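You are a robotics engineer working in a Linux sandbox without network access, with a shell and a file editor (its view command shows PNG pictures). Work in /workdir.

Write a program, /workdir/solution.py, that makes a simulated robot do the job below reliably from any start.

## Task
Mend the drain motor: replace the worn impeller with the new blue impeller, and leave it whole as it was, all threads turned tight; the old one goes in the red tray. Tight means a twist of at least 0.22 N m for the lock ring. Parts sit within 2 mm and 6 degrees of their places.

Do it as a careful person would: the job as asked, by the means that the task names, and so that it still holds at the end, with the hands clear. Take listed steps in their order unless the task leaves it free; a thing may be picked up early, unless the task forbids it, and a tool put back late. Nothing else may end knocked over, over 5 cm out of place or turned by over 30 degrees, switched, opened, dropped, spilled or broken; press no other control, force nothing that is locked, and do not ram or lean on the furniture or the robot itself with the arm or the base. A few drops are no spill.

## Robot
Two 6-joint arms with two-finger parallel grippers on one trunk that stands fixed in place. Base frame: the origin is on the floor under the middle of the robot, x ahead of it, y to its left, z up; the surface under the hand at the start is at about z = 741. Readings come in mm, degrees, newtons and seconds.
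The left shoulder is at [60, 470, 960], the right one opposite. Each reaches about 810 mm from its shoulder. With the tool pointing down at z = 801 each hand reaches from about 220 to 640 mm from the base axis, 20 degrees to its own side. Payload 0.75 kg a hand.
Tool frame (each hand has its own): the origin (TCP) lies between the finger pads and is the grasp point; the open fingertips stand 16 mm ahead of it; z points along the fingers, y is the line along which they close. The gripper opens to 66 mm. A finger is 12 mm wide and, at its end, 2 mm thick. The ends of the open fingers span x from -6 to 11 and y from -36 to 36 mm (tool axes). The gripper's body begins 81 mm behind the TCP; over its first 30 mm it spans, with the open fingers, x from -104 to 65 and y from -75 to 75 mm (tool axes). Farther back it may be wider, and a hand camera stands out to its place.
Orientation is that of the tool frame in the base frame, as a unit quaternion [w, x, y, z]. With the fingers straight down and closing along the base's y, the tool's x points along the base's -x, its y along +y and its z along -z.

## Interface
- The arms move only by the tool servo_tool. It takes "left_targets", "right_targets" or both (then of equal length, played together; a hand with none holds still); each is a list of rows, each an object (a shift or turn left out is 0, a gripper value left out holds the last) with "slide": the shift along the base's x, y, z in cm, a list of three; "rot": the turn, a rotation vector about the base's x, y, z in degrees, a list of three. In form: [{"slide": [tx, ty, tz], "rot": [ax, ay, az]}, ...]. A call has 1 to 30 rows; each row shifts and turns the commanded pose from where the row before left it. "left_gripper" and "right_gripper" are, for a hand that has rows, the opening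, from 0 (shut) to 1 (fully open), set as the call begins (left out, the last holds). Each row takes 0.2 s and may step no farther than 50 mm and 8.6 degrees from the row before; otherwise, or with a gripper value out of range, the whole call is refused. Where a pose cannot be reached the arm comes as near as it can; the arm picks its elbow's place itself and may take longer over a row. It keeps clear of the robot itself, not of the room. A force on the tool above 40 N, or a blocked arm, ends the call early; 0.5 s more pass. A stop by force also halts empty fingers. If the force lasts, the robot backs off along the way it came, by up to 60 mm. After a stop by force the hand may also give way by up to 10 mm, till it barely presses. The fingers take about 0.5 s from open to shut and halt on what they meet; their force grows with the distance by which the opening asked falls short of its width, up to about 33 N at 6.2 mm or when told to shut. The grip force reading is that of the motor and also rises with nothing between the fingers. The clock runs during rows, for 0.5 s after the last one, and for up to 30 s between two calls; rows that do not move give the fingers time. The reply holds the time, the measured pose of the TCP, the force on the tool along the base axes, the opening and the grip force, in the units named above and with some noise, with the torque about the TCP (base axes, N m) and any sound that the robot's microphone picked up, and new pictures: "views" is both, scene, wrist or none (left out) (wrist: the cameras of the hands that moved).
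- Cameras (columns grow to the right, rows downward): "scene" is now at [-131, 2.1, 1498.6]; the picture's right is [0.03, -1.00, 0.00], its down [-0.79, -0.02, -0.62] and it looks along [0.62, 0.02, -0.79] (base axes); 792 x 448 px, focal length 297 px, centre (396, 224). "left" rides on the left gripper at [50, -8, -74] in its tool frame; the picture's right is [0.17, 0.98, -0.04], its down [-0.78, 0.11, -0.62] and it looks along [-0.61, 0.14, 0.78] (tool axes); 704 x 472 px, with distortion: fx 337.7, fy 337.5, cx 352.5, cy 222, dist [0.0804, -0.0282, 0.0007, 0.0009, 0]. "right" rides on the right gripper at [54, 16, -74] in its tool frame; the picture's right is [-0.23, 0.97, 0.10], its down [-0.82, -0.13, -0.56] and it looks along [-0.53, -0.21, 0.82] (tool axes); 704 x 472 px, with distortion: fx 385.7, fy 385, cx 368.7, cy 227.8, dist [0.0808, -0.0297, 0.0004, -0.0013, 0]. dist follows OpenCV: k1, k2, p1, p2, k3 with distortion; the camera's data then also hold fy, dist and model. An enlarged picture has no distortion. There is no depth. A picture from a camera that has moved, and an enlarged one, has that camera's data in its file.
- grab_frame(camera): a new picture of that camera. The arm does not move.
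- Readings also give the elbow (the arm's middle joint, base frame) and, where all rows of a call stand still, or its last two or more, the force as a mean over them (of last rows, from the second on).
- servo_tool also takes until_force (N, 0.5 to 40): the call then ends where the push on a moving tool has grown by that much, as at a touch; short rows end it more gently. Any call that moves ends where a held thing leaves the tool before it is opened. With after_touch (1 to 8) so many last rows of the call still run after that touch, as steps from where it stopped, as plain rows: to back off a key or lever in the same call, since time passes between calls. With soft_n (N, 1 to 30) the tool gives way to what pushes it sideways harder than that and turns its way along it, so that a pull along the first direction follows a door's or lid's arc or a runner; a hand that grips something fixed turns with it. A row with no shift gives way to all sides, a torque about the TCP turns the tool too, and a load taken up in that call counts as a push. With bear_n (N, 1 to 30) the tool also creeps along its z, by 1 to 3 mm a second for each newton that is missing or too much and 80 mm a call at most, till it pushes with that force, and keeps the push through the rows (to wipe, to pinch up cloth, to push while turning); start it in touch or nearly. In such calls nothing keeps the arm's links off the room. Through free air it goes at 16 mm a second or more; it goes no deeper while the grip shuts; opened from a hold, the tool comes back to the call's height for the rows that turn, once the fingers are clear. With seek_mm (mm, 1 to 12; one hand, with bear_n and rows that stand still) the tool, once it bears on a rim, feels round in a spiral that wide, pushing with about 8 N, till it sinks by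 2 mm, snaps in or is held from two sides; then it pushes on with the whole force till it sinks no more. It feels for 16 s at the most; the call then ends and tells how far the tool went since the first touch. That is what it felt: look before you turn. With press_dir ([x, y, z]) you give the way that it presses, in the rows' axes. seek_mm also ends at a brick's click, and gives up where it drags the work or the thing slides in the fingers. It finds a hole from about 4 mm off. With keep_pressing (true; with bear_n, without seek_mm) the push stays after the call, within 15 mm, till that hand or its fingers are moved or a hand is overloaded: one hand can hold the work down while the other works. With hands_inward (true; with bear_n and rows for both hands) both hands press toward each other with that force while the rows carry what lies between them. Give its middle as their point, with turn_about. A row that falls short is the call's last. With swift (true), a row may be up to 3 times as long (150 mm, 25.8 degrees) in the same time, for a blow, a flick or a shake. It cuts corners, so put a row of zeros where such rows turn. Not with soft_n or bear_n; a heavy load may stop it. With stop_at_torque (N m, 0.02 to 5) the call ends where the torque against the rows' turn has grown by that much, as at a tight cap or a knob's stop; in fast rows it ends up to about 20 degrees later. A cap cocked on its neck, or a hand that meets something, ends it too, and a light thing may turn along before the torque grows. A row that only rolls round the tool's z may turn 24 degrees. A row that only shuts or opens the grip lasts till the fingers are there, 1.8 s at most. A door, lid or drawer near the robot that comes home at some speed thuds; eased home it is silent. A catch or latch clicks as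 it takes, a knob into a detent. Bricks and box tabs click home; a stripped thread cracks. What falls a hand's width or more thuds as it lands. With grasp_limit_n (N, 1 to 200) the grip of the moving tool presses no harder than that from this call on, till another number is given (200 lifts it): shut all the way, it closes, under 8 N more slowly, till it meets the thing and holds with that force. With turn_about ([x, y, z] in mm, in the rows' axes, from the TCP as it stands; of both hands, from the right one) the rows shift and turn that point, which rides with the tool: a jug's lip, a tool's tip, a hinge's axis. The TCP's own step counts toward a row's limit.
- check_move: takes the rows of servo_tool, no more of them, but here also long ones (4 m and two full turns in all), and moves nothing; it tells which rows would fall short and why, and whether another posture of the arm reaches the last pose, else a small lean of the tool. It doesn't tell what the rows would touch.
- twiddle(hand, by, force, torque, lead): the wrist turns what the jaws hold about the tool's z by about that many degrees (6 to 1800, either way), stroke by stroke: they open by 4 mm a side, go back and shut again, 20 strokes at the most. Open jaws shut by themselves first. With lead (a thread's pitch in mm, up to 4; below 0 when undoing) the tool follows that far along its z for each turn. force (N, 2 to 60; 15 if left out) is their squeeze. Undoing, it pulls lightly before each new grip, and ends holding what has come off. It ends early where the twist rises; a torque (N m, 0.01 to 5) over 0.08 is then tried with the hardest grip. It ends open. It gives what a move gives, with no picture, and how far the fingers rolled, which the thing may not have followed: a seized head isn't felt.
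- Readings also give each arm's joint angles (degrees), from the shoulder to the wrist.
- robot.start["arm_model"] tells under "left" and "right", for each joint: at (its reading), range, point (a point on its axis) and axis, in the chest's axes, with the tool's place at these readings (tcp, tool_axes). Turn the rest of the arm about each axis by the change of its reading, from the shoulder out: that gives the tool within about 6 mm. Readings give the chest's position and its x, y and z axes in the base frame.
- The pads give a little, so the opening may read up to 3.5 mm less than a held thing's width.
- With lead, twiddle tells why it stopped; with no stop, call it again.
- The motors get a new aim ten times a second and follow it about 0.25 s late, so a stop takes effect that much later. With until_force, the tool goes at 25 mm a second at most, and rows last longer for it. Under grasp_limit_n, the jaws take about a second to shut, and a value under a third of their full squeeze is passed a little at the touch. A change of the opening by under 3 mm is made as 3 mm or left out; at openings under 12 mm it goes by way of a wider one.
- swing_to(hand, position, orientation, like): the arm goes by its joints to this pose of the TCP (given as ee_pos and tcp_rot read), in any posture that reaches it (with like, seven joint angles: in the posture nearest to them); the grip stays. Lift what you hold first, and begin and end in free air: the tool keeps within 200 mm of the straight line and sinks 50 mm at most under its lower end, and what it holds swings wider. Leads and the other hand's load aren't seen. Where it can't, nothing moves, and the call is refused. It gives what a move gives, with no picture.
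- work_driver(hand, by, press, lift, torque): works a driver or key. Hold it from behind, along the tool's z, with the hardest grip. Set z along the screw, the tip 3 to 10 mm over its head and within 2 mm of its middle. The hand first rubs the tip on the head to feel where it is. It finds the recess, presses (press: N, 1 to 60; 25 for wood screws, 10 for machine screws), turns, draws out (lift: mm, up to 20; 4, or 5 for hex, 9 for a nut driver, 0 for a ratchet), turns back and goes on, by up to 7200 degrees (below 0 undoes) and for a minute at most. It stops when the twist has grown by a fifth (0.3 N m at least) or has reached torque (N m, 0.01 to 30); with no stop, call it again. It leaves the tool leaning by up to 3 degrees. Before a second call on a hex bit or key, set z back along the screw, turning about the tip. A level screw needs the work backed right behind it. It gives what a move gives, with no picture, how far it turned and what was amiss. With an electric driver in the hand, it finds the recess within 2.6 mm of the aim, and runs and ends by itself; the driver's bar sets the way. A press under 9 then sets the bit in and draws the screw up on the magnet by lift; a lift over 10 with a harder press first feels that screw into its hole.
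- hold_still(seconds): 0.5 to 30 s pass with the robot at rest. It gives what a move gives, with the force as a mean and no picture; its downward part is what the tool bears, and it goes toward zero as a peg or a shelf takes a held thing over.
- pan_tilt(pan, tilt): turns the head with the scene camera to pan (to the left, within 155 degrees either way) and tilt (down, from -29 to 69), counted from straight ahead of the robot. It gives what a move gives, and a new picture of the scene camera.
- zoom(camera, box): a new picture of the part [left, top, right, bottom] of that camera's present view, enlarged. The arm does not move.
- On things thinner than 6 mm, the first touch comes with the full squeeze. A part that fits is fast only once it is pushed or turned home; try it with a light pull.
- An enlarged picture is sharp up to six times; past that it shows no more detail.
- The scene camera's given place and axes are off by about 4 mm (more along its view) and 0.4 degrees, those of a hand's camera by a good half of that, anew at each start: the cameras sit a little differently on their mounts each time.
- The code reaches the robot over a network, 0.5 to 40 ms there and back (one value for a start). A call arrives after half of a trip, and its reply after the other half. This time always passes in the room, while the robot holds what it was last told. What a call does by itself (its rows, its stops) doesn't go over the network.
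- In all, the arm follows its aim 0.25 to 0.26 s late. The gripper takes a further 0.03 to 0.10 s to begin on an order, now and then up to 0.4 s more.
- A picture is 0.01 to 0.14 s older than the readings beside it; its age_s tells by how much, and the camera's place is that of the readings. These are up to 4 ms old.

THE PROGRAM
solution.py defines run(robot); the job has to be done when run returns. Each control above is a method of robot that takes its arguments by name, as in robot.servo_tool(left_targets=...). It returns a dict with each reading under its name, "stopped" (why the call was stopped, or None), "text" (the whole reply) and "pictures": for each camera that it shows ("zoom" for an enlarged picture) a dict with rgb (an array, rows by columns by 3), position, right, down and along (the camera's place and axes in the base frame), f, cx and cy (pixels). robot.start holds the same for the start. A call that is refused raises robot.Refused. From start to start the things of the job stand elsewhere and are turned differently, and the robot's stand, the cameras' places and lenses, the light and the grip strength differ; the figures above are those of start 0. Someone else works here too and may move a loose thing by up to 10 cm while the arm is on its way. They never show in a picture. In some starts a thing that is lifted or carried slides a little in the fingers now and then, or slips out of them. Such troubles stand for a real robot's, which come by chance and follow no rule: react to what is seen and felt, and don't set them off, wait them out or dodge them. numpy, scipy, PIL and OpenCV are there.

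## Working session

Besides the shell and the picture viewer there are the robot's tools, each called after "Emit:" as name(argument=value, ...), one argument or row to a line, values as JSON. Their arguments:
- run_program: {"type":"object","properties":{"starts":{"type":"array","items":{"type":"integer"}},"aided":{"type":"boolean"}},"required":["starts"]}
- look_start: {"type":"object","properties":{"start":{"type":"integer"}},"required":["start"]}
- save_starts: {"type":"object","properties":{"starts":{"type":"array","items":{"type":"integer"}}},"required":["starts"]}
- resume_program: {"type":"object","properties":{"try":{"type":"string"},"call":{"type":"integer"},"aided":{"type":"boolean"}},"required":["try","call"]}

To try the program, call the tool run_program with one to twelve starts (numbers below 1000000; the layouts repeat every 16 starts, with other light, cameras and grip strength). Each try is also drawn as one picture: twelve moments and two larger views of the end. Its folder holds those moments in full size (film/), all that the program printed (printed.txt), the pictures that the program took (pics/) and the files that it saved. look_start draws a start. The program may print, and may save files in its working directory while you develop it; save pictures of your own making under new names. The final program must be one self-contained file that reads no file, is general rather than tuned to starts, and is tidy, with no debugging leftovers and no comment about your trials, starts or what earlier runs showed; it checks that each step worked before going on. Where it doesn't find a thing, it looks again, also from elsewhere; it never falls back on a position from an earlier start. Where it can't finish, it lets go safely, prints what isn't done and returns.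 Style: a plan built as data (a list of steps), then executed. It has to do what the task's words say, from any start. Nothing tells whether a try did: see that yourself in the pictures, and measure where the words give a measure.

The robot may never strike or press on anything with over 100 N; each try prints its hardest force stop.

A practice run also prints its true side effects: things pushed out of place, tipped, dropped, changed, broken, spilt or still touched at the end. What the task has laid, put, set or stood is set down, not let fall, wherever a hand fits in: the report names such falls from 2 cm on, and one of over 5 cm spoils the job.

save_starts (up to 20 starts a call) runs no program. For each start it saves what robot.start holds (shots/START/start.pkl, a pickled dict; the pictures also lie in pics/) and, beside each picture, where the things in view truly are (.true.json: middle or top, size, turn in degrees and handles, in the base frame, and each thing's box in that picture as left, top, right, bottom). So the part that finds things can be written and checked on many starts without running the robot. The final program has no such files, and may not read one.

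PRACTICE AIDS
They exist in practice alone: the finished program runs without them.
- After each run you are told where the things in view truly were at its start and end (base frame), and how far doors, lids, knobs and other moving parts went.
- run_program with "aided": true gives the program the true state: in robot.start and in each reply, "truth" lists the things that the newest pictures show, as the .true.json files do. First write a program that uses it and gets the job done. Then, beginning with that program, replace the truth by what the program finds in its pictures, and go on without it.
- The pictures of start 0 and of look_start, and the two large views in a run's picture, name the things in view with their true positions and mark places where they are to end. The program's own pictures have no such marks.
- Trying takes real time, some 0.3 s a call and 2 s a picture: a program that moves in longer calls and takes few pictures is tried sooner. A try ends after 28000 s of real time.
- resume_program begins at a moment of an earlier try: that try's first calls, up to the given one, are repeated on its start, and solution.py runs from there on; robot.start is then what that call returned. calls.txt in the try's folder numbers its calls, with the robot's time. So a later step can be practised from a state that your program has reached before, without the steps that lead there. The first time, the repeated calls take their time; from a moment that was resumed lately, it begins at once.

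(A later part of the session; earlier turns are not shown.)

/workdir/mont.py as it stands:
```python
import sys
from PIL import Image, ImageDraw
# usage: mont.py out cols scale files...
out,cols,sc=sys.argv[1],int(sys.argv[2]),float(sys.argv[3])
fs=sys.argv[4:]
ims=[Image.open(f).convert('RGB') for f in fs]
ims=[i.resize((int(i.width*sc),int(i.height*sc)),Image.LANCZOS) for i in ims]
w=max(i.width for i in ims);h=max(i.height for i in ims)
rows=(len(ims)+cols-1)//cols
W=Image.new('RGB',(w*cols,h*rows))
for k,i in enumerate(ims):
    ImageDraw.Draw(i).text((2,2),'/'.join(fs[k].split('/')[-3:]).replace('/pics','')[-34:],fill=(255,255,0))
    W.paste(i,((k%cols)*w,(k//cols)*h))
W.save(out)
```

```bash
cd /workdir && cat src/d_arm.py src/z_debug.py mk.sh
```

```text
# -------------------------------------------------------------------- arms

class Chain:
    """Kinematics of one arm, from the robot's own model of it."""
    JOINTS = [0, 1, 3, 4, 5, 6]

    def __init__(self, model, chest):
        self.rest, self.limits, points, axes = (np.array(model[key])[self.JOINTS]
                                                for key in ("at", "range", "point", "axis"))
        self.points, self.axes = points + chest, unit(axes)
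        self.tool = Pose(np.add(model["tcp"], chest), Rotation.from_matrix(np.transpose(model["tool_axes"])).as_matrix())

    def forward(self, joints):
        """The tool's pose, and its change with each joint."""
        link, points, axes = Pose(np.zeros(3)), [], []
        for point, axis, rotation in zip(self.points, self.axes, turn(self.axes * (joints - self.rest)[:, None])):
            points.append(link.place(point))
            axes.append(link.axes @ axis)
            link = link @ Pose(point - rotation @ point, rotation)
        tool = link @ self.tool
        return tool, np.c_[np.radians(np.cross(axes, tool.at - points)), axes].T

    def inverse(self, pose, joints):
        for _ in range(60):
            tool, slope = self.forward(joints)
            error = np.r_[pose.at - tool.at, turn_of(pose.axes @ tool.axes.T)]
            step = np.linalg.solve(slope.T @ slope + 0.01 * np.eye(6), slope.T @ error)
            joints = np.clip(joints + step * 15 / max(15, np.abs(step).max()), *self.limits.T)
            if np.abs(step).max() < 2e-3:
                break
        return joints


class Arm:
    """One arm, with its sag, joint friction and hand-eye errors taken out."""
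    STIFFNESS = 3500.0  # of shoulder and elbow, in N mm per degree

    def __init__(self, robot, side):
        self.robot, self.side = robot, side
        self.chain = Chain(robot.start["arm_model"][side], robot.start["chest position"])
        self.shoulder = self.chain.points[1]
        self.friction = np.array([0.25, 0.6, 0.5, 0.05, 0.1, 0.35])  # how far a joint trails its aim
        self.sag = np.array([0.0, -1.0, -0.5, 0.0, 0.0, 0.0])       # how far it hangs below it
        self.lean = np.zeros(3)         # error of the read orientation, in axes that turn with the arm
        self.mount = Pose(np.zeros(3))  # error of the read pose that rolls with the hand
        self.finger_fits = []
        self.fingers = np.zeros(3)      # where the camera sees the TCP, against where it should
        self.load = None                # the part in the fingers
        self.held = None                # and its pose in the tool frame
        self.read(robot.start)
        self.aim = self.joints

    def read(self, reply):
        """Take in a reply; the pose reading adds digits to the joint readings."""
        joints = np.array(reply[f"{self.side}_joint angles"])[Chain.JOINTS]
        tool, slope = self.chain.forward(joints)
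        axes = Rotation.from_quat(np.roll(reply[f"{self.side}_tcp_rot"], -1)).as_matrix()
        error = np.r_[reply[f"{self.side}_ee_pos"] - tool.at, turn_of(axes @ tool.axes.T), np.zeros(6)]
        weight = np.repeat([10, 16, 25, 25], 3)
        self.joints = joints + np.linalg.lstsq(np.r_[slope, np.eye(6)] * weight[:, None], error * weight, rcond=None)[0]
        self.flange = self.chain.forward(self.joints)[0]
        self.width = reply[f"{self.side}_gripper_width"]
        self.twist = reply[f"{self.side}_wrist_torque"][2]
        self.stopped = reply["stopped"]

    def facing(self, point):
        """Axes with x pointing level from the shoulder toward a point."""
        return turn(UP * heading(point - self.shoulder))

    def hand(self, flange):
        hand = flange @ self.mount
        return Pose(hand.at, turn(self.facing(hand.at) @ self.lean) @ hand.axes)

    @property
    def tool(self):
        return self.hand(self.flange) @ Pose(self.fingers)

    def joints_for(self, tool, near):
        hand = tool @ Pose(-self.fingers)
        hand = Pose(hand.at, turn(self.facing(hand.at) @ -self.lean) @ hand.axes)
        return self.chain.inverse(hand @ self.mount.inverse(), near)

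    def stance(self, point, tilt=None, roll=0.0):
        """The tool at a point, leaning outward by tilt, or by the least that reaches."""
        tilt = self.tilt_to_reach(point) if tilt is None else tilt
        return Pose(point, self.facing(point) @ turn([0, -tilt, 0]) @ turn(UP * roll) @ TOOL_DOWN)

    def tilt_to_reach(self, point):
        """The least outward lean of the tool with which the arm gets to a point; 90 if none does."""
        tilts = np.radians(np.arange(90))
        offset = point - self.shoulder
        wrist = np.hypot(length(offset[..., :2])[..., None] - HAND * np.sin(tilts),
                         offset[..., 2:] + HAND * np.cos(tilts))
        return np.cumprod(wrist > REACH, -1).sum(-1)

    def reachable(self, tool):
        """A pose, leant outward as far as the arm needs to get there."""
        leant = turn(np.outer(np.arange(60), -self.facing(tool.at)[:, 1])) @ tool.axes
        return Pose(tool.at, leant[length(tool.at - HAND * leant[:, :, 2] - self.shoulder).clip(REACH).argmin()])

    def servo(self, aims, opening=None, **options):
        """Play joint aims as rows."""
        if opening is not None:
            options[f"{self.side}_gripper"] = float(np.clip(opening / WIDE, 0, 1))
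        for chunk in np.array_split(aims, (len(aims) + 29) // 30):
            poses = [self.chain.forward(aim)[0] for aim in (self.aim, *chunk)]
            rows = [{"slide": ((b.at - a.at) / 10).tolist(), "rot": turn_of(b.axes @ a.axes.T).tolist()}
                    for a, b in zip(poses, poses[1:])]
            self.read(self.robot.servo_tool(**{f"{self.side}_targets": rows}, **options))
            self.aim = chunk[-1]
            if self.stopped:
                self.aim = self.joints
                raise Failed(f"the {self.side} arm {self.stopped}")

    def anchor(self):
        """Command the present pose absolutely, so that later rows start from a known command."""
        aim = self.joints + self.sag
        pose = self.chain.forward(aim)[0]
        with suppress(self.robot.Refused):
            self.read(self.robot.swing_to(hand=self.side, position=pose.at.tolist(), like=np.insert(aim, 2, 0).tolist(),
                                          orientation=np.roll(Rotation.from_matrix(pose.axes).as_quat(), 1).tolist()))
            self.aim = aim

    def move(self, goal, speed=30.0, spin=6.0, free=True, push=0.0, **options):
        """Go straight to a pose, at so many mm and degrees a row.

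        Each joint is aimed ahead by its friction. What is left over after a
        move through free air corrects the estimates of sag and friction.
        """
        start, goal = self.tool, self.reachable(goal)
        roll = self.joints_for(goal, self.joints * [1, 1, 1, 1, 1, 0])[5] - self.joints[5]
        roll *= self.chain.axes[5] @ self.chain.tool.axis
        swing = turn_of(goal.axes @ turn(UP * -roll) @ start.axes.T)
        rows = 1 + int(max(length(goal.at - start.at) / speed, length(swing + start.axis * roll) / spin,
                           length(swing + goal.axis * roll) / spin))
        path = [self.joints]
        for part in np.arange(1, rows + 1) / rows:
            axes = turn(swing * part) @ start.axes @ turn(UP * roll * part)
            path.append(self.joints_for(Pose(start.at + (goal.at - start.at) * part, axes), path[-1]))
        ways = np.clip(np.diff(path, axis=0) * rows / 0.15, -1, 1)
        ways = np.r_[ways[:1], ways]
        slack = np.clip(self.aim - self.joints - self.sag, -self.friction - 0.1, self.friction + 0.1)
        aims = path + self.sag + self.friction * ways + slack * (1 - np.abs(ways))
        if push:
            lever = np.degrees(self.chain.forward(self.joints)[1][2, 1:3])
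            aims[:, 1:3] = (path + self.sag)[:, 1:3] - push * lever / self.STIFFNESS - np.sign(lever) * self.friction[1:3]
        self.servo([*np.linspace(self.aim, aims[0], 5 if push else 2)[1:-1], *aims, aims[-1]], **options)
        if free:
            short = np.clip(path[-1] - self.joints, -1, 1)
            self.sag = self.sag + short * [0.3, 0.5, 0.4, 0.15, 0.15, 0.2]
            self.friction = np.clip(self.friction + 0.15 * short * ways[-1], 0, 1.2)

    def trim(self, point, carried, tolerance):
        """Bring a point of the tool frame over a point, by kicks that free the wrist from its friction."""
        for attempt in range(10):
            error = (point - self.tool.place(carried))[:2]
            if length(error) < tolerance:
                return
            step, slope = np.zeros(6), self.chain.forward(self.joints)[1][:2, 3:5] * (1 + carried[2] / HAND)
            step[3:5] = np.linalg.lstsq(slope, error, rcond=None)[0].clip(-2, 2)
            aim = self.joints + self.sag + step
            kick = np.sign(step) * (np.abs(step) > 0.07) * 0.06 * (3 + attempt)
            self.servo([aim + kick, aim])

    def relax(self):
        """Stop pushing on whatever the hand touches."""
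        self.servo(np.linspace(self.aim, self.joints + self.sag, 4)[1:])

    def grip(self, opening):
        self.servo([self.aim] * 4, opening)

    def look(self):
        """A picture of the hand's camera, placed truly, with the fingers left out."""
        reply = self.robot.grab_frame(camera=self.side)
        view = View(reply["pictures"][self.side])
        hand = self.hand(self.flange)
        view.camera = hand @ self.flange.inverse() @ view.camera
        if self.width > 62 and len(self.finger_fits) < 7:
            agreement, pose = locate(view, Fingers(self.width), hand, 1.0, within=6.5, height=3, tilt=0.01)
            if agreement > 0.45:
                self.finger_fits.append(hand.inverse().place(pose.at))
                self.fingers = np.median(self.finger_fits, 0)
        for finger in Fingers(self.width).bodies():
            view.block(self.tool.place(finger))
        return view

    def calibrate(self, sightings):
        """Learn the hand-eye errors from sightings of one upright thing.

        Each sighting is the read flange pose, the camera's pose on the hand and
        the thing's pose before the camera at nominal size. Gives the thing's
        place and scale.
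        """
        def misfit(x):
            self.lean, self.mount = x[4:7], Pose(np.r_[x[7:9], 0], turn(np.r_[x[9:11], 0]))
            seen = [self.hand(flange) @ camera @ Pose(thing.at * x[3], thing.axes) for flange, camera, thing in sightings]
            return np.concatenate([np.r_[(pose.at - x[:3]) / [0.25, 0.25, 0.4], pose.axis[:2] / 0.008] for pose in seen]
                                  + [x[4:] / 5])

        flange, camera, thing = sightings[-1]
        best = least_squares(misfit, np.r_[(flange @ camera @ thing).at, 1, np.zeros(7)], loss="soft_l1").x
        self.misfit = misfit(best)
        if np.median(np.abs(misfit(best))) > 2 or not 0.8 < best[3] < 1.2:
            raise Failed("the views of the motor disagree")
        return best[:3], best[3]




# ---- development harness
import pickle as _pk, os as _os, traceback as _tb, sys as _sys
np.set_printoptions(precision=1, suppress=True, linewidth=220)
_logf = open('log.txt', 'w'); _st = dict(n=0, truth={}, k=0, pic=None)
_print = print
def log(*a): _print(_st['n'], *a, file=_logf, flush=True)
def print(*a): _print(*a); log(*a)
def _name(s): return next((k for k, v in globals().items() if v is s), type(s).__name__)
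_locate = locate
def locate(view, shape, guess, scale, *a, **k):
    q, pose = _locate(view, shape, guess, scale, *a, **k)
    _os.makedirs('fits', exist_ok=True); _st['k'] += 1
    tag = f"{_st['n']:03d}_{_st['k']:03d}_{_name(shape)}"
    _pk.dump(dict(pic=_st['pic'], camera=tuple(view.camera), clear=np.packbits(view.clear), shape=_name(shape), guess=tuple(guess), scale=scale, a=a, k=k, q=q, pose=tuple(pose), truth=dict(_st['truth']), opening=getattr(shape, 'opening', 0)), open(f'fits/{tag}.pkl', 'wb'))
    log('  fit', _st['k'], _name(shape), '%.2f' % q, pose.at, 'd', pose.at - guess.at, 'tilt', turn_of(align(UP, pose.axis))[:2])
    return q, pose
_move = Arm.move
def _m(self, goal, *a, **k):
    _move(self, goal, *a, **k)
    if _sys._getframe(2).f_code.co_name != 'tighten': log('  move', _sys._getframe(1).f_code.co_name, self.side[0], goal.at, 'err', self.tool.at - goal.at, turn_of(self.tool.axes @ goal.axes.T), 'F', _st['r'][self.side + '_force'], 'T', *_st['r'][self.side + '_wrist_torque'], 'w', self.width, 'q6 %.0f' % self.joints[5])
Arm.move = _m
_trim = Arm.trim
def _t(self, point, carried, *a, **k):
    n = _st['n']; e = self.tool.place(carried) - point; _trim(self, point, carried, *a, **k); log('  trim', _st['n'] - n, e, self.tool.place(carried) - point)
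Arm.trim = _t
class _Robot:
    def __init__(s, r): s.r = r; s.start = r.start; s.Refused = r.Refused
    def __getattr__(s, n):
        def f(**k):
            r = getattr(s.r, n)(**k); _st['n'] += 1; _st['r'] = r
            for p in (r.get('pictures') or {}).values(): _st['pic'] = dict(p, rgb=cv2.imencode('.png', np.asarray(p['rgb']))[1])
            extra = [l for l in r['text'].split('\n') if l and not l.startswith(('time_s', 'left_', 'right_', 'chest', 'head', 'left joints', 'right joints', 'stops so far', 'stopped in'))]
            if r['stopped'] or extra and n == 'servo_tool': log('  TEXT', r['stopped'], *extra)
            for t in r.get('truth') or []:
                if 'centre' in t and 'board' not in t['name']:
                    v = (t['centre'], t['yaw'], t['tilt'])
                    if _st['truth'].get(t['name']) != v: log('     TRUE', t['name'], *v, *([t['size']] if t['name'] not in _st['truth'] else []))
                    _st['truth'][t['name']] = v
            return r
        return f
_run = run
def run(robot):
    try: _run(_Robot(robot))
    except Exception: print(_tb.format_exc()[-900:])
def gather(job, shape, pose, top):
    arm = job.arm
    for h, roll, out in ((65, 0, 0), (40, 120, 0), (40, -120, 0), (40, 0, -25)):
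        job.travel(arm, arm.stance(pose.at + UP * (top + h) + arm.facing(pose.at)[:, 0] * out, roll=roll), opening=WIDE)
        locate(arm.look(), shape, pose, job.scale, within=10, height=0.5, tilt=0.1)
_servo = Arm.servo
def _s(self, aims, *a, **k):
    j = self.joints; p = self.tool.at; _servo(self, aims, *a, **k)
    log('    J', _sys._getframe(1).f_code.co_name, 'dq', (100 * (self.joints - j)).astype(int)[:5], 'lag', (100 * (self.aim - self.joints)).astype(int), 'sag', (100 * self.sag).astype(int)[:5], 'dp', (self.tool.at - p) @ self.facing(p))
Arm.servo = _s
#!/bin/bash
# mk.sh [final]
cd /workdir; cat src/[a-y]_*.py > solution.py; [ "$1" = final ] || cat src/z_debug.py >> solution.py; python3 -m py_compile solution.py
```

```bash
cd /workdir && ls runs | tail -8; ls runs/031_start1 runs/031_start1/pics | head -80; cat lg.py ed.py dev/show.py dev/refit.py dev/b1.py
```

```text
030_start0
030_start5
031_start1
031_start12
031_start2
031_start3
031_start4
031_start8
runs/031_start1:
calls.txt
film
film.png
fits
log.txt
pics
printed.txt
solution.py

runs/031_start1/pics:
000_left.json
000_left.png
000_right.json
000_right.png
000_scene.json
000_scene.png
006_scene.json
006_scene.png
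007_zoom.json
007_zoom.png
012_left.json
012_left.png
014_left.json
014_left.png
016_left.json
016_left.png
020_left.json
020_left.png
023_left.json
023_left.png
027_left.json
027_left.png
032_scene.json
032_scene.png
033_zoom.json
033_zoom.png
041_left.json
041_left.png
058_left.json
058_left.png
074_left.json
074_left.png
092_left.json
092_left.png
110_left.json
110_left.png
121_left.json
121_left.png
143_left.json
143_left.png
149_left.json
149_left.png
171_right.json
171_right.png
179_scene.json
179_scene.png
180_zoom.json
180_zoom.png
184_left.json
184_left.png
192_right.json
192_right.png
204_right.json
204_right.png
210_right.json
210_right.png
222_right.json
222_right.png
227_scene.json
227_scene.png
228_zoom.json
228_zoom.png
229_scene.json
229_scene.png
230_zoom.json
230_zoom.png
231_scene.json
231_scene.png
232_zoom.json
#!/usr/bin/env python3
# lg.py run start [from [to]] [-g regex] [-v regex]
import sys,re
a=sys.argv[1:]; g=v=None
if '-g' in a: i=a.index('-g'); g=a[i+1]; del a[i:i+2]
if '-v' in a: i=a.index('-v'); v=a[i+1]; del a[i:i+2]
lo=int(a[2]) if a[2:] else 0; hi=int(a[3]) if a[3:] else 1e9
for s in a[1].split(','):
    out=''
    for l in open(f'/workdir/runs/{int(a[0]):03d}_start{s}/log.txt'):
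        m=re.match(r'(\d+) ',l)
        if m and not lo<=int(m[1])<=hi: continue
        if ' J ' in l and not (g and 'J ' in g): continue
        if g and not re.search(g,l) or v and re.search(v,l): continue
        l=l.rstrip().replace('np.int64','').replace('array','').replace('np.float64','')
        l=re.sub(r' +',' ',l); l=re.sub(r'\.0?([\], ]|$)',r'\1',l); l=l.replace('[ ','[').replace(' ]',']').replace(', ',' '); l=re.sub(r'\b0\.','.',l)
        if ' TRUE ' in l: out+=' |'+re.sub(r'^(\d+) TRUE (drain |pump |lock |red )?',r'\1 ',l).replace(' impeller','')
        else: out+='\n'+l[:420]
    print(f'== {s}'+out)
def sub(f,*pairs):
    p='/workdir/src/'+f; t=open(p).read()
    for a,b in zip(pairs[::2],pairs[1::2]):
        assert t.count(a)==1,(t.count(a),a); t=t.replace(a,b)
    open(p,'w').write(t)
def method(f,name,new):
    import re
    p='/workdir/src/'+f; t=open(p).read()
    m=re.search(r'^( *)def '+name+r'\(.*?\n(?=\n+ {0,4}\S|\n*\Z)' ,t,re.S|re.M) if not new.startswith('def') else re.search(r'^def '+name+r'\(.*?\n(?=\n\n\S|\n*\Z)',t,re.S|re.M)
    open(p,'w').write(t[:m.start()]+new+t[m.end()+(not new):])
import sys,pickle,glob
for f in ('a_head','b_shapes','c_vision'): exec(open(f'/workdir/src/{f}.py').read())
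np.set_printoptions(precision=2,suppress=True,linewidth=200)
def loadfit(f):
    d=pickle.load(open(f,'rb')); p=dict(d['pic']); p['rgb']=cv2.imdecode(p['rgb'],1); v=View(p); v.raw=p['rgb']; v.camera=Pose(*d['camera'])
    v.clear=np.unpackbits(d['clear'])[:v.clear.size].reshape(v.clear.shape).copy()
    d['name']=d['shape']; d['shape']=Fingers(d['opening']) if d['shape']=='Fingers' else globals().get(d['shape']); d['pose']=Pose(*d['pose']); d['guess']=Pose(*d['guess']); d['view']=v; d['f']=f
    return d
def overlay(d,size=380,full=False):
    v=d['view']; P,n=v.outline(d['shape'],d['pose'],d['scale']); uv=v.project(P)
    e,found,clear=nearest_edges(v,v.rgb@np.float32(d['shape'].tone),P,n,2); good=(found>0.2)&(length(e-uv)<0.8)
    c=(uv.min(0)+uv.max(0))/2; h=(uv.max(0)-uv.min(0)).max()/2+20
    if full: c=v.centre; h=v.rgb.shape[1]/2
    k=size/2/h; M=np.array([[k,0,size/2-k*c[0]],[0,k,size/2-k*c[1]]])
    im=(255*(v.raw[...,::-1]/255.)**0.7).astype(np.uint8); im[(v.clear>0)&(cv2.erode(v.clear,None)==0)]=(255,0,255)
    im=cv2.warpAffine(im,M,(size,size),flags=cv2.INTER_CUBIC)
    for p,g,cl in zip(uv,good,clear):
        if cl: cv2.circle(im,tuple(np.round((M@[*p,1])*16).astype(int).tolist()),20,(0,255,0) if g else (0,0,255),-1,cv2.LINE_AA,4)
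    cv2.putText(im,d['f'].split('_start')[-1].replace('fits/','')[:-4][:26]+' %.2f'%d['q'],(2,12),0,0.42,(0,255,255),1,cv2.LINE_AA)
    return im
def sheet(ims,cols=4,out='/workdir/pics/m.png'):
    ims=ims+[ims[0]*0]*(-len(ims)%cols); cv2.imwrite(out,np.vstack([np.hstack(ims[i:i+cols]) for i in range(0,len(ims),cols)]))
if __name__=='__main__':
    fs=[a for a in sys.argv[1:] if a[0]!='-']; D=[loadfit(f) for f in fs]
    if '-r' in sys.argv:
        for d in D: d['q'],d['pose']=locate(d['view'],d['shape'],d['guess'],d['scale'],*d['a'],**d['k'])
    sheet([overlay(d,380 if len(D)<9 else 280,'-f' in sys.argv) for d in D],min(4,len(D)) if len(D)<9 else 5)
import sys,time; sys.path.insert(0,'/workdir/dev')
from show import *
for f in sys.argv[1:]:
    d=loadfit(f); t=time.time(); q,p=locate(d['view'],d['shape'],d['guess'],d['scale'],*d['a'],**d['k'])
    print(f.split('_start')[-1].replace('fits/','')[:16],'%.2f>%.2f'%(d['q'],q),p.place(UP*d['shape'].middle*d['scale']).round(1),turn_of(align(UP,p.axis))[:2].round(1),'%.1fs'%(time.time()-t))
import json,pickle,glob,time
for f in ('a_head','b_shapes','c_vision'): exec(open(f'/workdir/src/{f}.py').read())
np.set_printoptions(precision=0,suppress=True,linewidth=200)
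ims=[]
for s in range(16):
    r,z=pickle.load(open(glob.glob(f'runs/01[89]_start{s}/log.pkl')[0],'rb')); T={t['name']:np.array(t.get('centre',[0,0,0])) for f in glob.glob(f'shots/{s}/pics/*.true.json') for d in [json.load(open(f))] for t in (d if isinstance(d,list) else d['things'])}
    t0=time.time(); S=Survey(View(z['pictures']['zoom']),BENCH); tr=S.trays(); bare,board=S.board(tr[0])
    m=S.spots(DARK,45,28,ndimage.binary_erosion(board,iterations=20)); b=S.spots(BLUE,12,16,ndimage.binary_dilation(board,iterations=40))
    print(s,T['red tray'][2]-11,[(a-T['red tray'])[:2] for a in tr],[(a-T['drain motor'])[:2] for a in m[:1]],[(a-T['blue impeller'])[:2] for a in b[:1]],round(time.time()-t0,1))
    im=S.colours(0).transpose(1,2,0)[::-1,::-1,::-1].clip(0,255).astype(np.uint8).copy(); im[bare[::-1,::-1],1]=255; ims.append(im[::2,::2])
import sys; sys.path.insert(0,'dev'); import fit; fit.sheet(ims,4)
```

```bash
cd /workdir && ./lg.py 031 2 -g 'STEP|fit|held|PECK|HOME|SEATED|RED|TWIST|RING|CAL|Trouble|TRUE' | cut -c1-170
```

```text
== 2
0 STEP find the motor |1 motor [365 91 785] -54 0 [115 86 69] |1 blue [516 51 767] 129 0 [36 36 33] |1 cover [365 91 832] -54 0 [47 47 40] |1 ring [365 91 818] -54 0 [57 
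10 fit 1 Fingers .90 [359.4 84.9 911.7] d [1.3 -2.6 -1.1] tilt [-97.3 -151.1]
10 fit 2 WHOLE_MOTOR .72 [366.3 82.1 741.1] d [8.3 -5.9 -8.9] tilt [-1.3 -.4]
12 fit 3 Fingers .91 [364.4 83.9 875.9] d [1 -2.4 -1.3] tilt [-118.5 -135.5]
12 fit 4 WHOLE_MOTOR .75 [365.7 83 742.2] d [-.6 .9 1.2] tilt [-1.3 -.4]
14 fit 5 Fingers .92 [348.5 106.2 873.9] d [1 -2.4 -1.2] tilt [-141.3 -110.5]
14 fit 6 WHOLE_MOTOR .76 [366 82.5 742.8] d [.3 -.4 .5] tilt [-1.2 -.4]
17 fit 7 Fingers .89 [372.1 78.3 913.6] d [1 -2.4 -1.1] tilt [73.5 164]
17 fit 8 WHOLE_MOTOR .71 [365.8 82.6 740.7] d [-.2 0 -2] tilt [-1.3 -.4]
19 fit 9 Fingers .92 [366.1 84.6 875.9] d [2 2 -1.3] tilt [172.6 50.4]
19 fit 10 WHOLE_MOTOR .74 [365.8 87.2 742.1] d [0 4.7 1.4] tilt [-1.4 -.5]
22 fit 11 Fingers .83 [365.2 87.9 876.6] d [-2.3 -.3 -1.3] tilt [-98.3 -150.5]
22 fit 12 WHOLE_MOTOR .72 [361.9 84.4 742] d [-3.9 -2.8 -.1] tilt [-1.3 -.5]
22 CAL [363.3 88.1 748.6] .9682 lean [.4 1.3 .4] mount [-1.5 -.1 1.2] worst .6
22 STEP have the motor within reach
27 STEP unscrew the lock ring and set it aside
33 fit 13 Fingers .79 [362 88.8 860.2] d [-2.4 .7 -1.2] tilt [178 -25.8]
33 fit 14 COVERED_MOTOR .77 [363.2 87.9 748.9] d [-.1 -.2 .3] tilt [0 0]
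33 fit 15 RING .57 [363.2 87.9 808.9] d [0 -.1 .3] tilt [-0 -0]
33 RING height 62.3 |37 motor [365 91 785] -53 0 |37 cover [365 91 832] -53 0 |37 ring [365 91 819] 75 0 |37 worn [365 91 817] -53 0 |38 ring [365 91 819] -144 0 |39 moto
45 fit 16 COVERED_MOTOR .73 [363.2 88.1 748.8] d [0 .1 .1] tilt [0 0]
45 fit 17 RING .51 [363.2 88 810.1] d [-0 -0 .7] tilt [-0 0]
45 RING height 63.5 |50 motor [365 91 785] -53 0 |50 cover [365 91 832] -53 0 |50 ring [365 91 820] -15 0 |50 worn [365 91 817] -53 0 |51 ring [365 91 821] 126 0 |53 moto
57 fit 18 COVERED_MOTOR .72 [362.3 88.4 748.8] d [-.9 .3 .2] tilt [0 0]
57 fit 19 RING .53 [361.8 88.2 811.8] d [-.5 -.2 .8] tilt [-.1 -.1]
57 RING height 65.2 |68 ring [363 91 822] -105 0 |69 ring [363 91 822] 36 0
75 fit 20 COVERED_MOTOR .76 [362.3 88.6 748.9] d [-.1 .3 .3] tilt [0 0]
75 fit 21 RING .33 [363.8 88.8 815.4] d [1.5 .1 2.8] tilt [-.2 .6]
75 RING height 68.9 |79 motor [363 92 785] -54 0 |79 ring [363 92 822] 36 0 |79 worn [363 92 817] -54 0 |80 motor [363 91 785] -54 0 |80 ring [363 91 823] 164 0 |80 worn 
84 fit 22 RING .60 [361.3 91.9 858.1] d [-.2 2.1 -2.2] tilt [.1 .2]
84 held [-.5 .1 20.9] [-.2 -.4 0] |85 ring [362 96 882] -54 0 |86 ring [362 96 883] -54 0 |87 ring [314 217 889] 179 1 |88 ring [313 216 790] 179 0 |89 ring [314 216 774]
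99 STEP lift off the pump cover and set it aside
104 fit 23 COVERED_MOTOR .75 [362.3 88.5 748.6] d [0 -.1 -0] tilt [0 -0] |109 cover [363 91 832] -54 0 |110 cover [362 92 861] -54 1
111 fit 24 COVER .67 [361.1 89.2 839.6] d [-.1 -.5 .4] tilt [.5 .4]
111 held [1.7 .8 38] [-.7 -.1 0] |112 cover [362 93 875] -54 1 |113 cover [362 92 876] -54 0 |114 cover [414 215 878] -39 1 |115 cover [412 215 801] -39 0 |116 cover [413
126 STEP lay the worn impeller in the red tray
133 fit 25 Fingers .87 [365.6 89.6 863.2] d [2.8 .3 -.2] tilt [-143.8 77.8]
133 fit 26 OPEN_MOTOR .43 [365.8 95.1 749.5] d [3.5 6.6 .8] tilt [-0 -0] |138 worn [363 92 817] -54 1 |139 motor [362 90 785] -53 0 |139 worn [362 90 831] -54 1
140 held [9.9 -2.4 32.8] [.4 17.9 0] |141 motor [360 88 785] -52 0 |141 worn [362 91 875] -54 4 |143 worn [406 -119 882] -71 3 |144 worn [405 -118 803] -72 3
145 held [9.9 -2.4 32.8] [.4 17.9 0]
145 RED 26 [3.4 3.9 4.6] [3.7 4.2 4.8] |146 worn [406 -117 788] -72 3 |147 worn [406 -117 786] -72 3 |148 worn [406 -117 783] -72 3 |149 worn [406 -117 780] -72 3 |150 wo
157 RED 36 [.7 .7 .7] [1.3 1.4 1.5]
157 STEP push the blue impeller onto the shaft
170 fit 27 NEW_IMPELLER .63 [515.9 47.8 749] d [3.9 -10.2 .4] tilt [-.6 -.9]
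172 fit 28 NEW_IMPELLER .70 [515.7 48.3 749.2] d [-.2 .5 .2] tilt [-.5 -.9] |177 blue [516 52 767] 128 0 |178 blue [515 53 778] 128 1
179 fit 29 NEW_IMPELLER .68 [514.7 50.7 761.3] d [.8 .4 .8] tilt [-.9 -.7]
179 held [6.8 .5 31.5] [.3 10.2 0] |180 blue [513 55 835] 129 2 |181 blue [514 54 835] 129 1 |182 blue [479 156 839] 134 2 |183 blue [481 153 799] 134 2 |184 blue [481 15
198 fit 30 NEW_IMPELLER .65 [481.2 150.4 748.2] d [-.4 -.3 -1.9] tilt [-.7 -.4]
200 fit 31 NEW_IMPELLER .48 [481.1 150.1 748.5] d [-.1 -.3 .4] tilt [-1.7 1.7] |203 blue [482 154 767] 133 0 |204 blue [483 153 785] 133 0
205 fit 32 NEW_IMPELLER .68 [482.6 150.8 767.4] d [1 1.3 .1] tilt [-1 -1]
205 held [2 .5 34.4] [.2 -1.1 0] |206 blue [483 153 878] 133 0 |208 blue [379 79 877] 120 2 |209 blue [382 82 846] 120 2
210 fit 33 NEW_IMPELLER .77 [380.7 78.8 828.8] d [-.2 -0 .6] tilt [-.1 -0]
210 held [2.1 .4 33.8] [.2 -1.3 0]
210 fit 34 BARE_MOTOR .71 [358.9 85.2 748.7] d [-6.9 -9.9 0] tilt [-0 0] |211 blue [360 89 844] 119 1 |212 blue [360 87 841] 118 1 |213 blue [360 88 841] 118 2 |215 blue 
225 PECK (0 0) [.7 .1 -5.2] |226 blue [360 88 821] 119 1
226 move fit l [360.3 82.6 832.7] err [.4 -.2 4.8] [-.2 -.3 .4] F [.6 -.4 7] T .1 .12 -.06 w 11.5 q6 -0 |227 blue [360 89 817] 118 0
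227 move fit l [360.7 82.4 837.5] err [-.8 .6 -4.5] [.2 .2 0] F [3 -3.7 10.3] T -.02 .1 .02 w 11.5 q6 -0
227 HOME [-.5 -.1 .3]
232 fit 35 OPEN_MOTOR .57 [358.7 85.4 748.4] d [-.1 .2 -.3] tilt [-0 -0]
232 fit 36 NEW_IMPELLER .41 [358.8 85.5 798.5] d [0 0 -.5] tilt [-.4 -.5]
232 SEATED [0 0 -.5] .7
232 STEP put the pump cover back
237 fit 37 COVER .77 [413.1 212.5 748.5] d [-.9 -0 -.5] tilt [.1 0]
239 fit 38 COVER .67 [413 212.5 748.8] d [-.1 0 .4] tilt [.1 -.1] |244 cover [415 214 792] -39 0
245 fit 39 COVER .56 [415 211.7 771] d [-0 .3 .5] tilt [.2 -.7]
245 held [2.7 .6 36.6] [-.4 -.1 0] |246 cover [415 214 884] -39 0 |248 cover [373 68 883] -55 0 |249 cover [375 68 883] -55 0
250 fit 40 COVER .58 [373.6 65.3 861.4] d [-.1 -.1 -.2] tilt [.2 .3]
250 held [2.7 .4 36.9] [-.4 .1 0]
250 fit 41 OPEN_MOTOR .60 [358.5 85.3 748.7] d [-.3 -.2 0] tilt [-0 -0] |251 cover [360 88 859] -55 0 |252 cover [360 89 842] -55 0 |253 cover [360 89 842] -55 1 |254 cov
259 PECK (0 0) [.1 -.6 -6] |260 cover [360 89 832] -55 0
260 move fit l [360 83.2 847.5] err [.1 .3 .2] [.1 0 0] F [4.9 -6.9 -1.3] T .02 .06 .08 w 22 q6 -1
261 move fit l [360 83.4 847.7] err [-0 0 -.3] [-.2 -.2 -0] F [-1.8 1.9 15.8] T -.06 -.2 -.02 w 22 q6 -1
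261 HOME [-.2 .3 -.1]
266 fit 42 COVERED_MOTOR .77 [358.5 85.3 748.7] d [0 .1 .1] tilt [-0 -0]
266 fit 43 COVER .79 [358.5 85.4 810.7] d [-.1 .1 .1] tilt [0 0]
266 SEATED [-.1 .1 .1] .1
266 STEP put the lock ring back
271 fit 44 RING .60 [314.6 213.3 748.2] d [2.4 -.3 -.8] tilt [-5.2 -19.4]
273 fit 45 RING .61 [310.7 213.4 748.9] d [-4 .1 .7] tilt [.1 .5] |276 ring [312 216 759] 179 0 |277 ring [314 216 779] 179 0
278 fit 46 RING .90 [312.5 213 769.8] d [.4 .2 .2] tilt [-.2 -.2]
278 held [1.3 .1 19.2] [0 .3 0] |279 ring [315 215 885] 179 1 |280 ring [315 216 885] 179 0 |281 ring [350 99 880] 172 0 |282 ring [352 96 867] 172 0
283 fit 47 RING .87 [350.5 93 857.9] d [.1 -.1 .3] tilt [-.2 0]
283 held [1.1 .1 18.9] [-.1 .2 0]
283 fit 48 COVERED_MOTOR .25 [359.2 85.5 749.1] d [.7 .2 .5] tilt [-0 -0]
283 Trouble in 'put the lock ring back': the motor is not seen where it should be |286 ring [353 96 889] 172 0 |287 ring [352 96 889] 172 0 |288 ring [330 444 994] -141 1
307 fit 49 COVERED_MOTOR .77 [358.7 85.2 748.6] d [.2 -.1 -0] tilt [0 -0]
307 STEP put the lock ring back
311 fit 50 RING .60 [301.5 204.4 748.2] d [2.5 -.8 -1.2] tilt [-7 -17.9]
313 fit 51 RING .63 [297.9 204.9 749.1] d [-3.6 .4 .9] tilt [-.1 .4] |320 ring [299 208 759] 176 0 |321 ring [300 209 778] 176 0
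322 fit 52 RING .86 [298.6 205.8 768.5] d [.2 .7 .2] tilt [.2 .2]
322 held [2 .2 19.7] [.2 .2 0] |323 ring [300 209 883] 176 0 |324 ring [299 209 883] 176 0 |325 ring [350 100 884] 173 0 |326 ring [353 97 867] 172 0
327 fit 53 RING .84 [351.1 94.3 858.1] d [.2 -.1 .1] tilt [.3 .3]
327 held [1.8 .3 19.6] [.2 .2 0]
327 fit 54 COVERED_MOTOR .30 [358.1 85.8 749.4] d [-.5 .5 .8] tilt [-0 -0]
327 Trouble in 'put the lock ring back': the motor is not seen where it should be |330 ring [354 98 886] 172 1 |332 ring [329 443 994] -141 1 |336 ring [318 215 844] -180
351 fit 55 COVERED_MOTOR .65 [358.5 85.5 748.6] d [-.2 .3 -.1] tilt [-0 -0]
351 STEP put the lock ring back
355 fit 56 RING .60 [320.7 215.9 748.1] d [2.9 .5 -1.1] tilt [-5.5 -19.4]
357 fit 57 RING .60 [316.9 216.2 749] d [-3.8 .3 .9] tilt [.1 .3] |364 ring [318 219 759] 180 0 |365 ring [319 218 778] 180 0
366 fit 58 RING .83 [317.6 215.6 768.1] d [.3 -.2 .3] tilt [.3 .3]
366 held [1.2 .4 19.2] [-.4 .1 0] |367 ring [319 219 885] -180 0 |369 ring [352 98 882] 172 0 |370 ring [352 99 868] 172 0
371 fit 59 RING .86 [350.7 95.5 858.7] d [-.3 -.2 .1] tilt [0 0]
371 held [1.3 0 19.1] [-.4 .1 0]
371 fit 60 COVERED_MOTOR .34 [358.1 85.6 749.4] d [-.4 .1 .8] tilt [-0 -0]
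371 Trouble in 'put the lock ring back': the motor is not seen where it should be |374 ring [351 100 885] 172 0 |376 ring [330 442 996] -142 1 |379 ring [330 441 996] -14
395 fit 61 COVERED_MOTOR .71 [358.5 85.3 748.5] d [-0 -.2 -.1] tilt [-0 -0]
395 STEP put the lock ring back
399 fit 62 RING .55 [404.9 211.2 748.7] d [3.6 -.9 -.6] tilt [-5.7 -22.5]
401 fit 63 RING .54 [400.7 211.7 748.9] d [-4.2 .5 .2] tilt [.3 .2] |407 ring [403 213 778] -173 0
408 fit 64 RING .90 [402.7 210.4 769.2] d [.5 -.6 .4] tilt [-.2 -.1]
408 held [2 .3 18.5] [-.1 .4 0] |409 ring [403 213 885] -173 0 |410 ring [403 212 886] -173 1 |411 ring [350 99 885] 172 0 |412 ring [353 98 867] 172 0
413 fit 65 RING .79 [351.3 95.3 858.5] d [-.1 0 .4] tilt [.3 .2]
413 held [2.1 .3 18.1] [0 .3 0]
413 fit 66 COVERED_MOTOR .33 [358.4 85.6 749.3] d [-0 .3 .6] tilt [-0 -0]
413 Trouble in 'put the lock ring back': the motor is not seen where it should be |416 ring [353 98 888] 172 0 |417 ring [352 99 888] 172 0 |418 ring [328 445 996] -141 1
439 fit 67 COVERED_MOTOR .70 [358.7 85.6 748.6] d [.2 .3 -.1] tilt [-0 -0]
439 STEP put the lock ring back
443 fit 68 RING .57 [300.7 203.5 748.8] d [2.7 -2 -.8] tilt [-10.6 -20.1]
445 fit 69 RING .66 [296.9 204.8 749] d [-3.9 1.3 .2] tilt [-.1 .3] |449 ring [299 207 759] 177 0 |450 ring [300 207 778] 177 0
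451 fit 70 RING .87 [298.3 203.7 768.7] d [.1 -.6 .3] tilt [.1 .1]
451 held [1.4 -.1 19] [.3 -.2 0] |452 ring [299 208 883] 177 0 |453 ring [300 207 884] 177 0 |454 ring [353 98 882] 173 0 |455 ring [351 99 867] 173 0
456 fit 71 RING .82 [349.8 95.6 858.1] d [.2 .2 -.2] tilt [-0 .2]
456 held [1.4 .2 19.1] [.2 -.1 0]
456 fit 72 COVERED_MOTOR .35 [358.3 85.5 749.1] d [-.3 -0 .5] tilt [-0 -0] |457 ring [359 89 868] 173 0 |458 ring [360 88 835] 173 0 |459 ring [360 89 835] 173 0 |460 rin
465 PECK (0 0) [.1 .1 -6.7]
466 move fit l [359 84.2 833.1] err [.1 -.1 .2] [0 .1 .1] F [4.6 -5.6 3.4] T .15 .15 -.02 w 54 q6 -1
467 move fit l [359.2 84.1 833.4] err [-.1 .1 -.2] [-.1 -.1 0] F [.1 1.5 15.8] T -.05 .06 .02 w 54 q6 -1
467 HOME [0 -.1 .1]
472 fit 73 COVERED_MOTOR .79 [357.8 85.8 748.9] d [-.5 .3 .3] tilt [-0 -0]
472 fit 74 RING .65 [358.2 85.4 814.3] d [.4 -.4 .3] tilt [-0 .2]
472 SEATED [.4 -.4 .3] .2
472 STEP turn the lock ring tight
474 fit 75 COVERED_MOTOR .88 [358 86 749] d [.3 .2 .4] tilt [0 -0]
474 fit 76 RING .45 [358.6 85.5 814.3] d [.5 -.5 .1] tilt [-.2 -.2]
474 RING height 67.9 |480 ring [360 89 823] 167 0 |481 ring [360 89 823] 161 0 |482 ring [360 89 823] 156 0 |483 ring [360 89 823] 150 0 |484 ring [360 89 823] 143 0 |485
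524 TWIST 270 .07 |526 motor [360 88 785] -52 0 |526 ring [360 88 822] -97 0
530 fit 77 COVERED_MOTOR .94 [358 85.7 749.1] d [-.1 -.3 .4] tilt [0 -0]
530 fit 78 RING .51 [358.3 85.4 812.8] d [.3 -.2 .3] tilt [-.1 -0]
530 RING height 66.3 |536 ring [360 88 822] -103 0 |537 ring [360 88 822] -109 0 |538 ring [360 88 822] -115 0 |539 ring [360 88 822] -121 0 |540 ring [360 88 822] -127 0
580 TWIST 270 .12 |581 ring [360 88 821] -7 0
586 fit 79 COVERED_MOTOR .79 [358 85.7 748.7] d [0 -0 0] tilt [0 -0]
586 fit 80 RING .58 [358.3 85.4 811.2] d [.3 -.3 .2] tilt [-.2 -.2]
586 RING height 64.6 |591 motor [360 89 785] -52 0 |591 cover [359 89 832] -55 0 |591 ring [360 89 821] -7 0 |592 cover [360 89 832] -55 0 |592 ring [360 89 820] -13 0 |5
636 TWIST 270 .12
643 fit 81 COVERED_MOTOR .92 [357.7 86.1 748.9] d [-.4 .5 .3] tilt [0 0]
643 fit 82 RING .53 [358 86 809.7] d [.3 -.1 .7] tilt [-.1 -.1]
643 RING height 63 |650 ring [359 89 819] 76 0 |651 ring [359 89 819] 70 0 |652 ring [359 89 819] 64 0 |653 ring [359 89 819] 58 0 |654 ring [359 89 819] 52 0 |655 ring [
682 TWIST 190 .51
687 fit 83 COVERED_MOTOR .77 [357.3 86.5 748.7] d [-.3 .4 .1] tilt [-0 -0]
687 fit 84 RING .76 [357.6 86.3 809] d [.2 -.1 1.7] tilt [-.1 .1]
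687 RING height 62.3
687 STEP leave the motor in its place with the hands clear
```

```bash
cd /workdir && python3 dev/show.py runs/031_start2/fits/*_{026,048,054,072,044,050,036,021}_*.pkl && python3 mont.py pics/m2.png 3 0.6 runs/031_start1/pics/228_zoom.png runs/031_start1/pics/230_zoom.png runs/031_start1/pics/180_zoom.png
```

```text
(no output)
```

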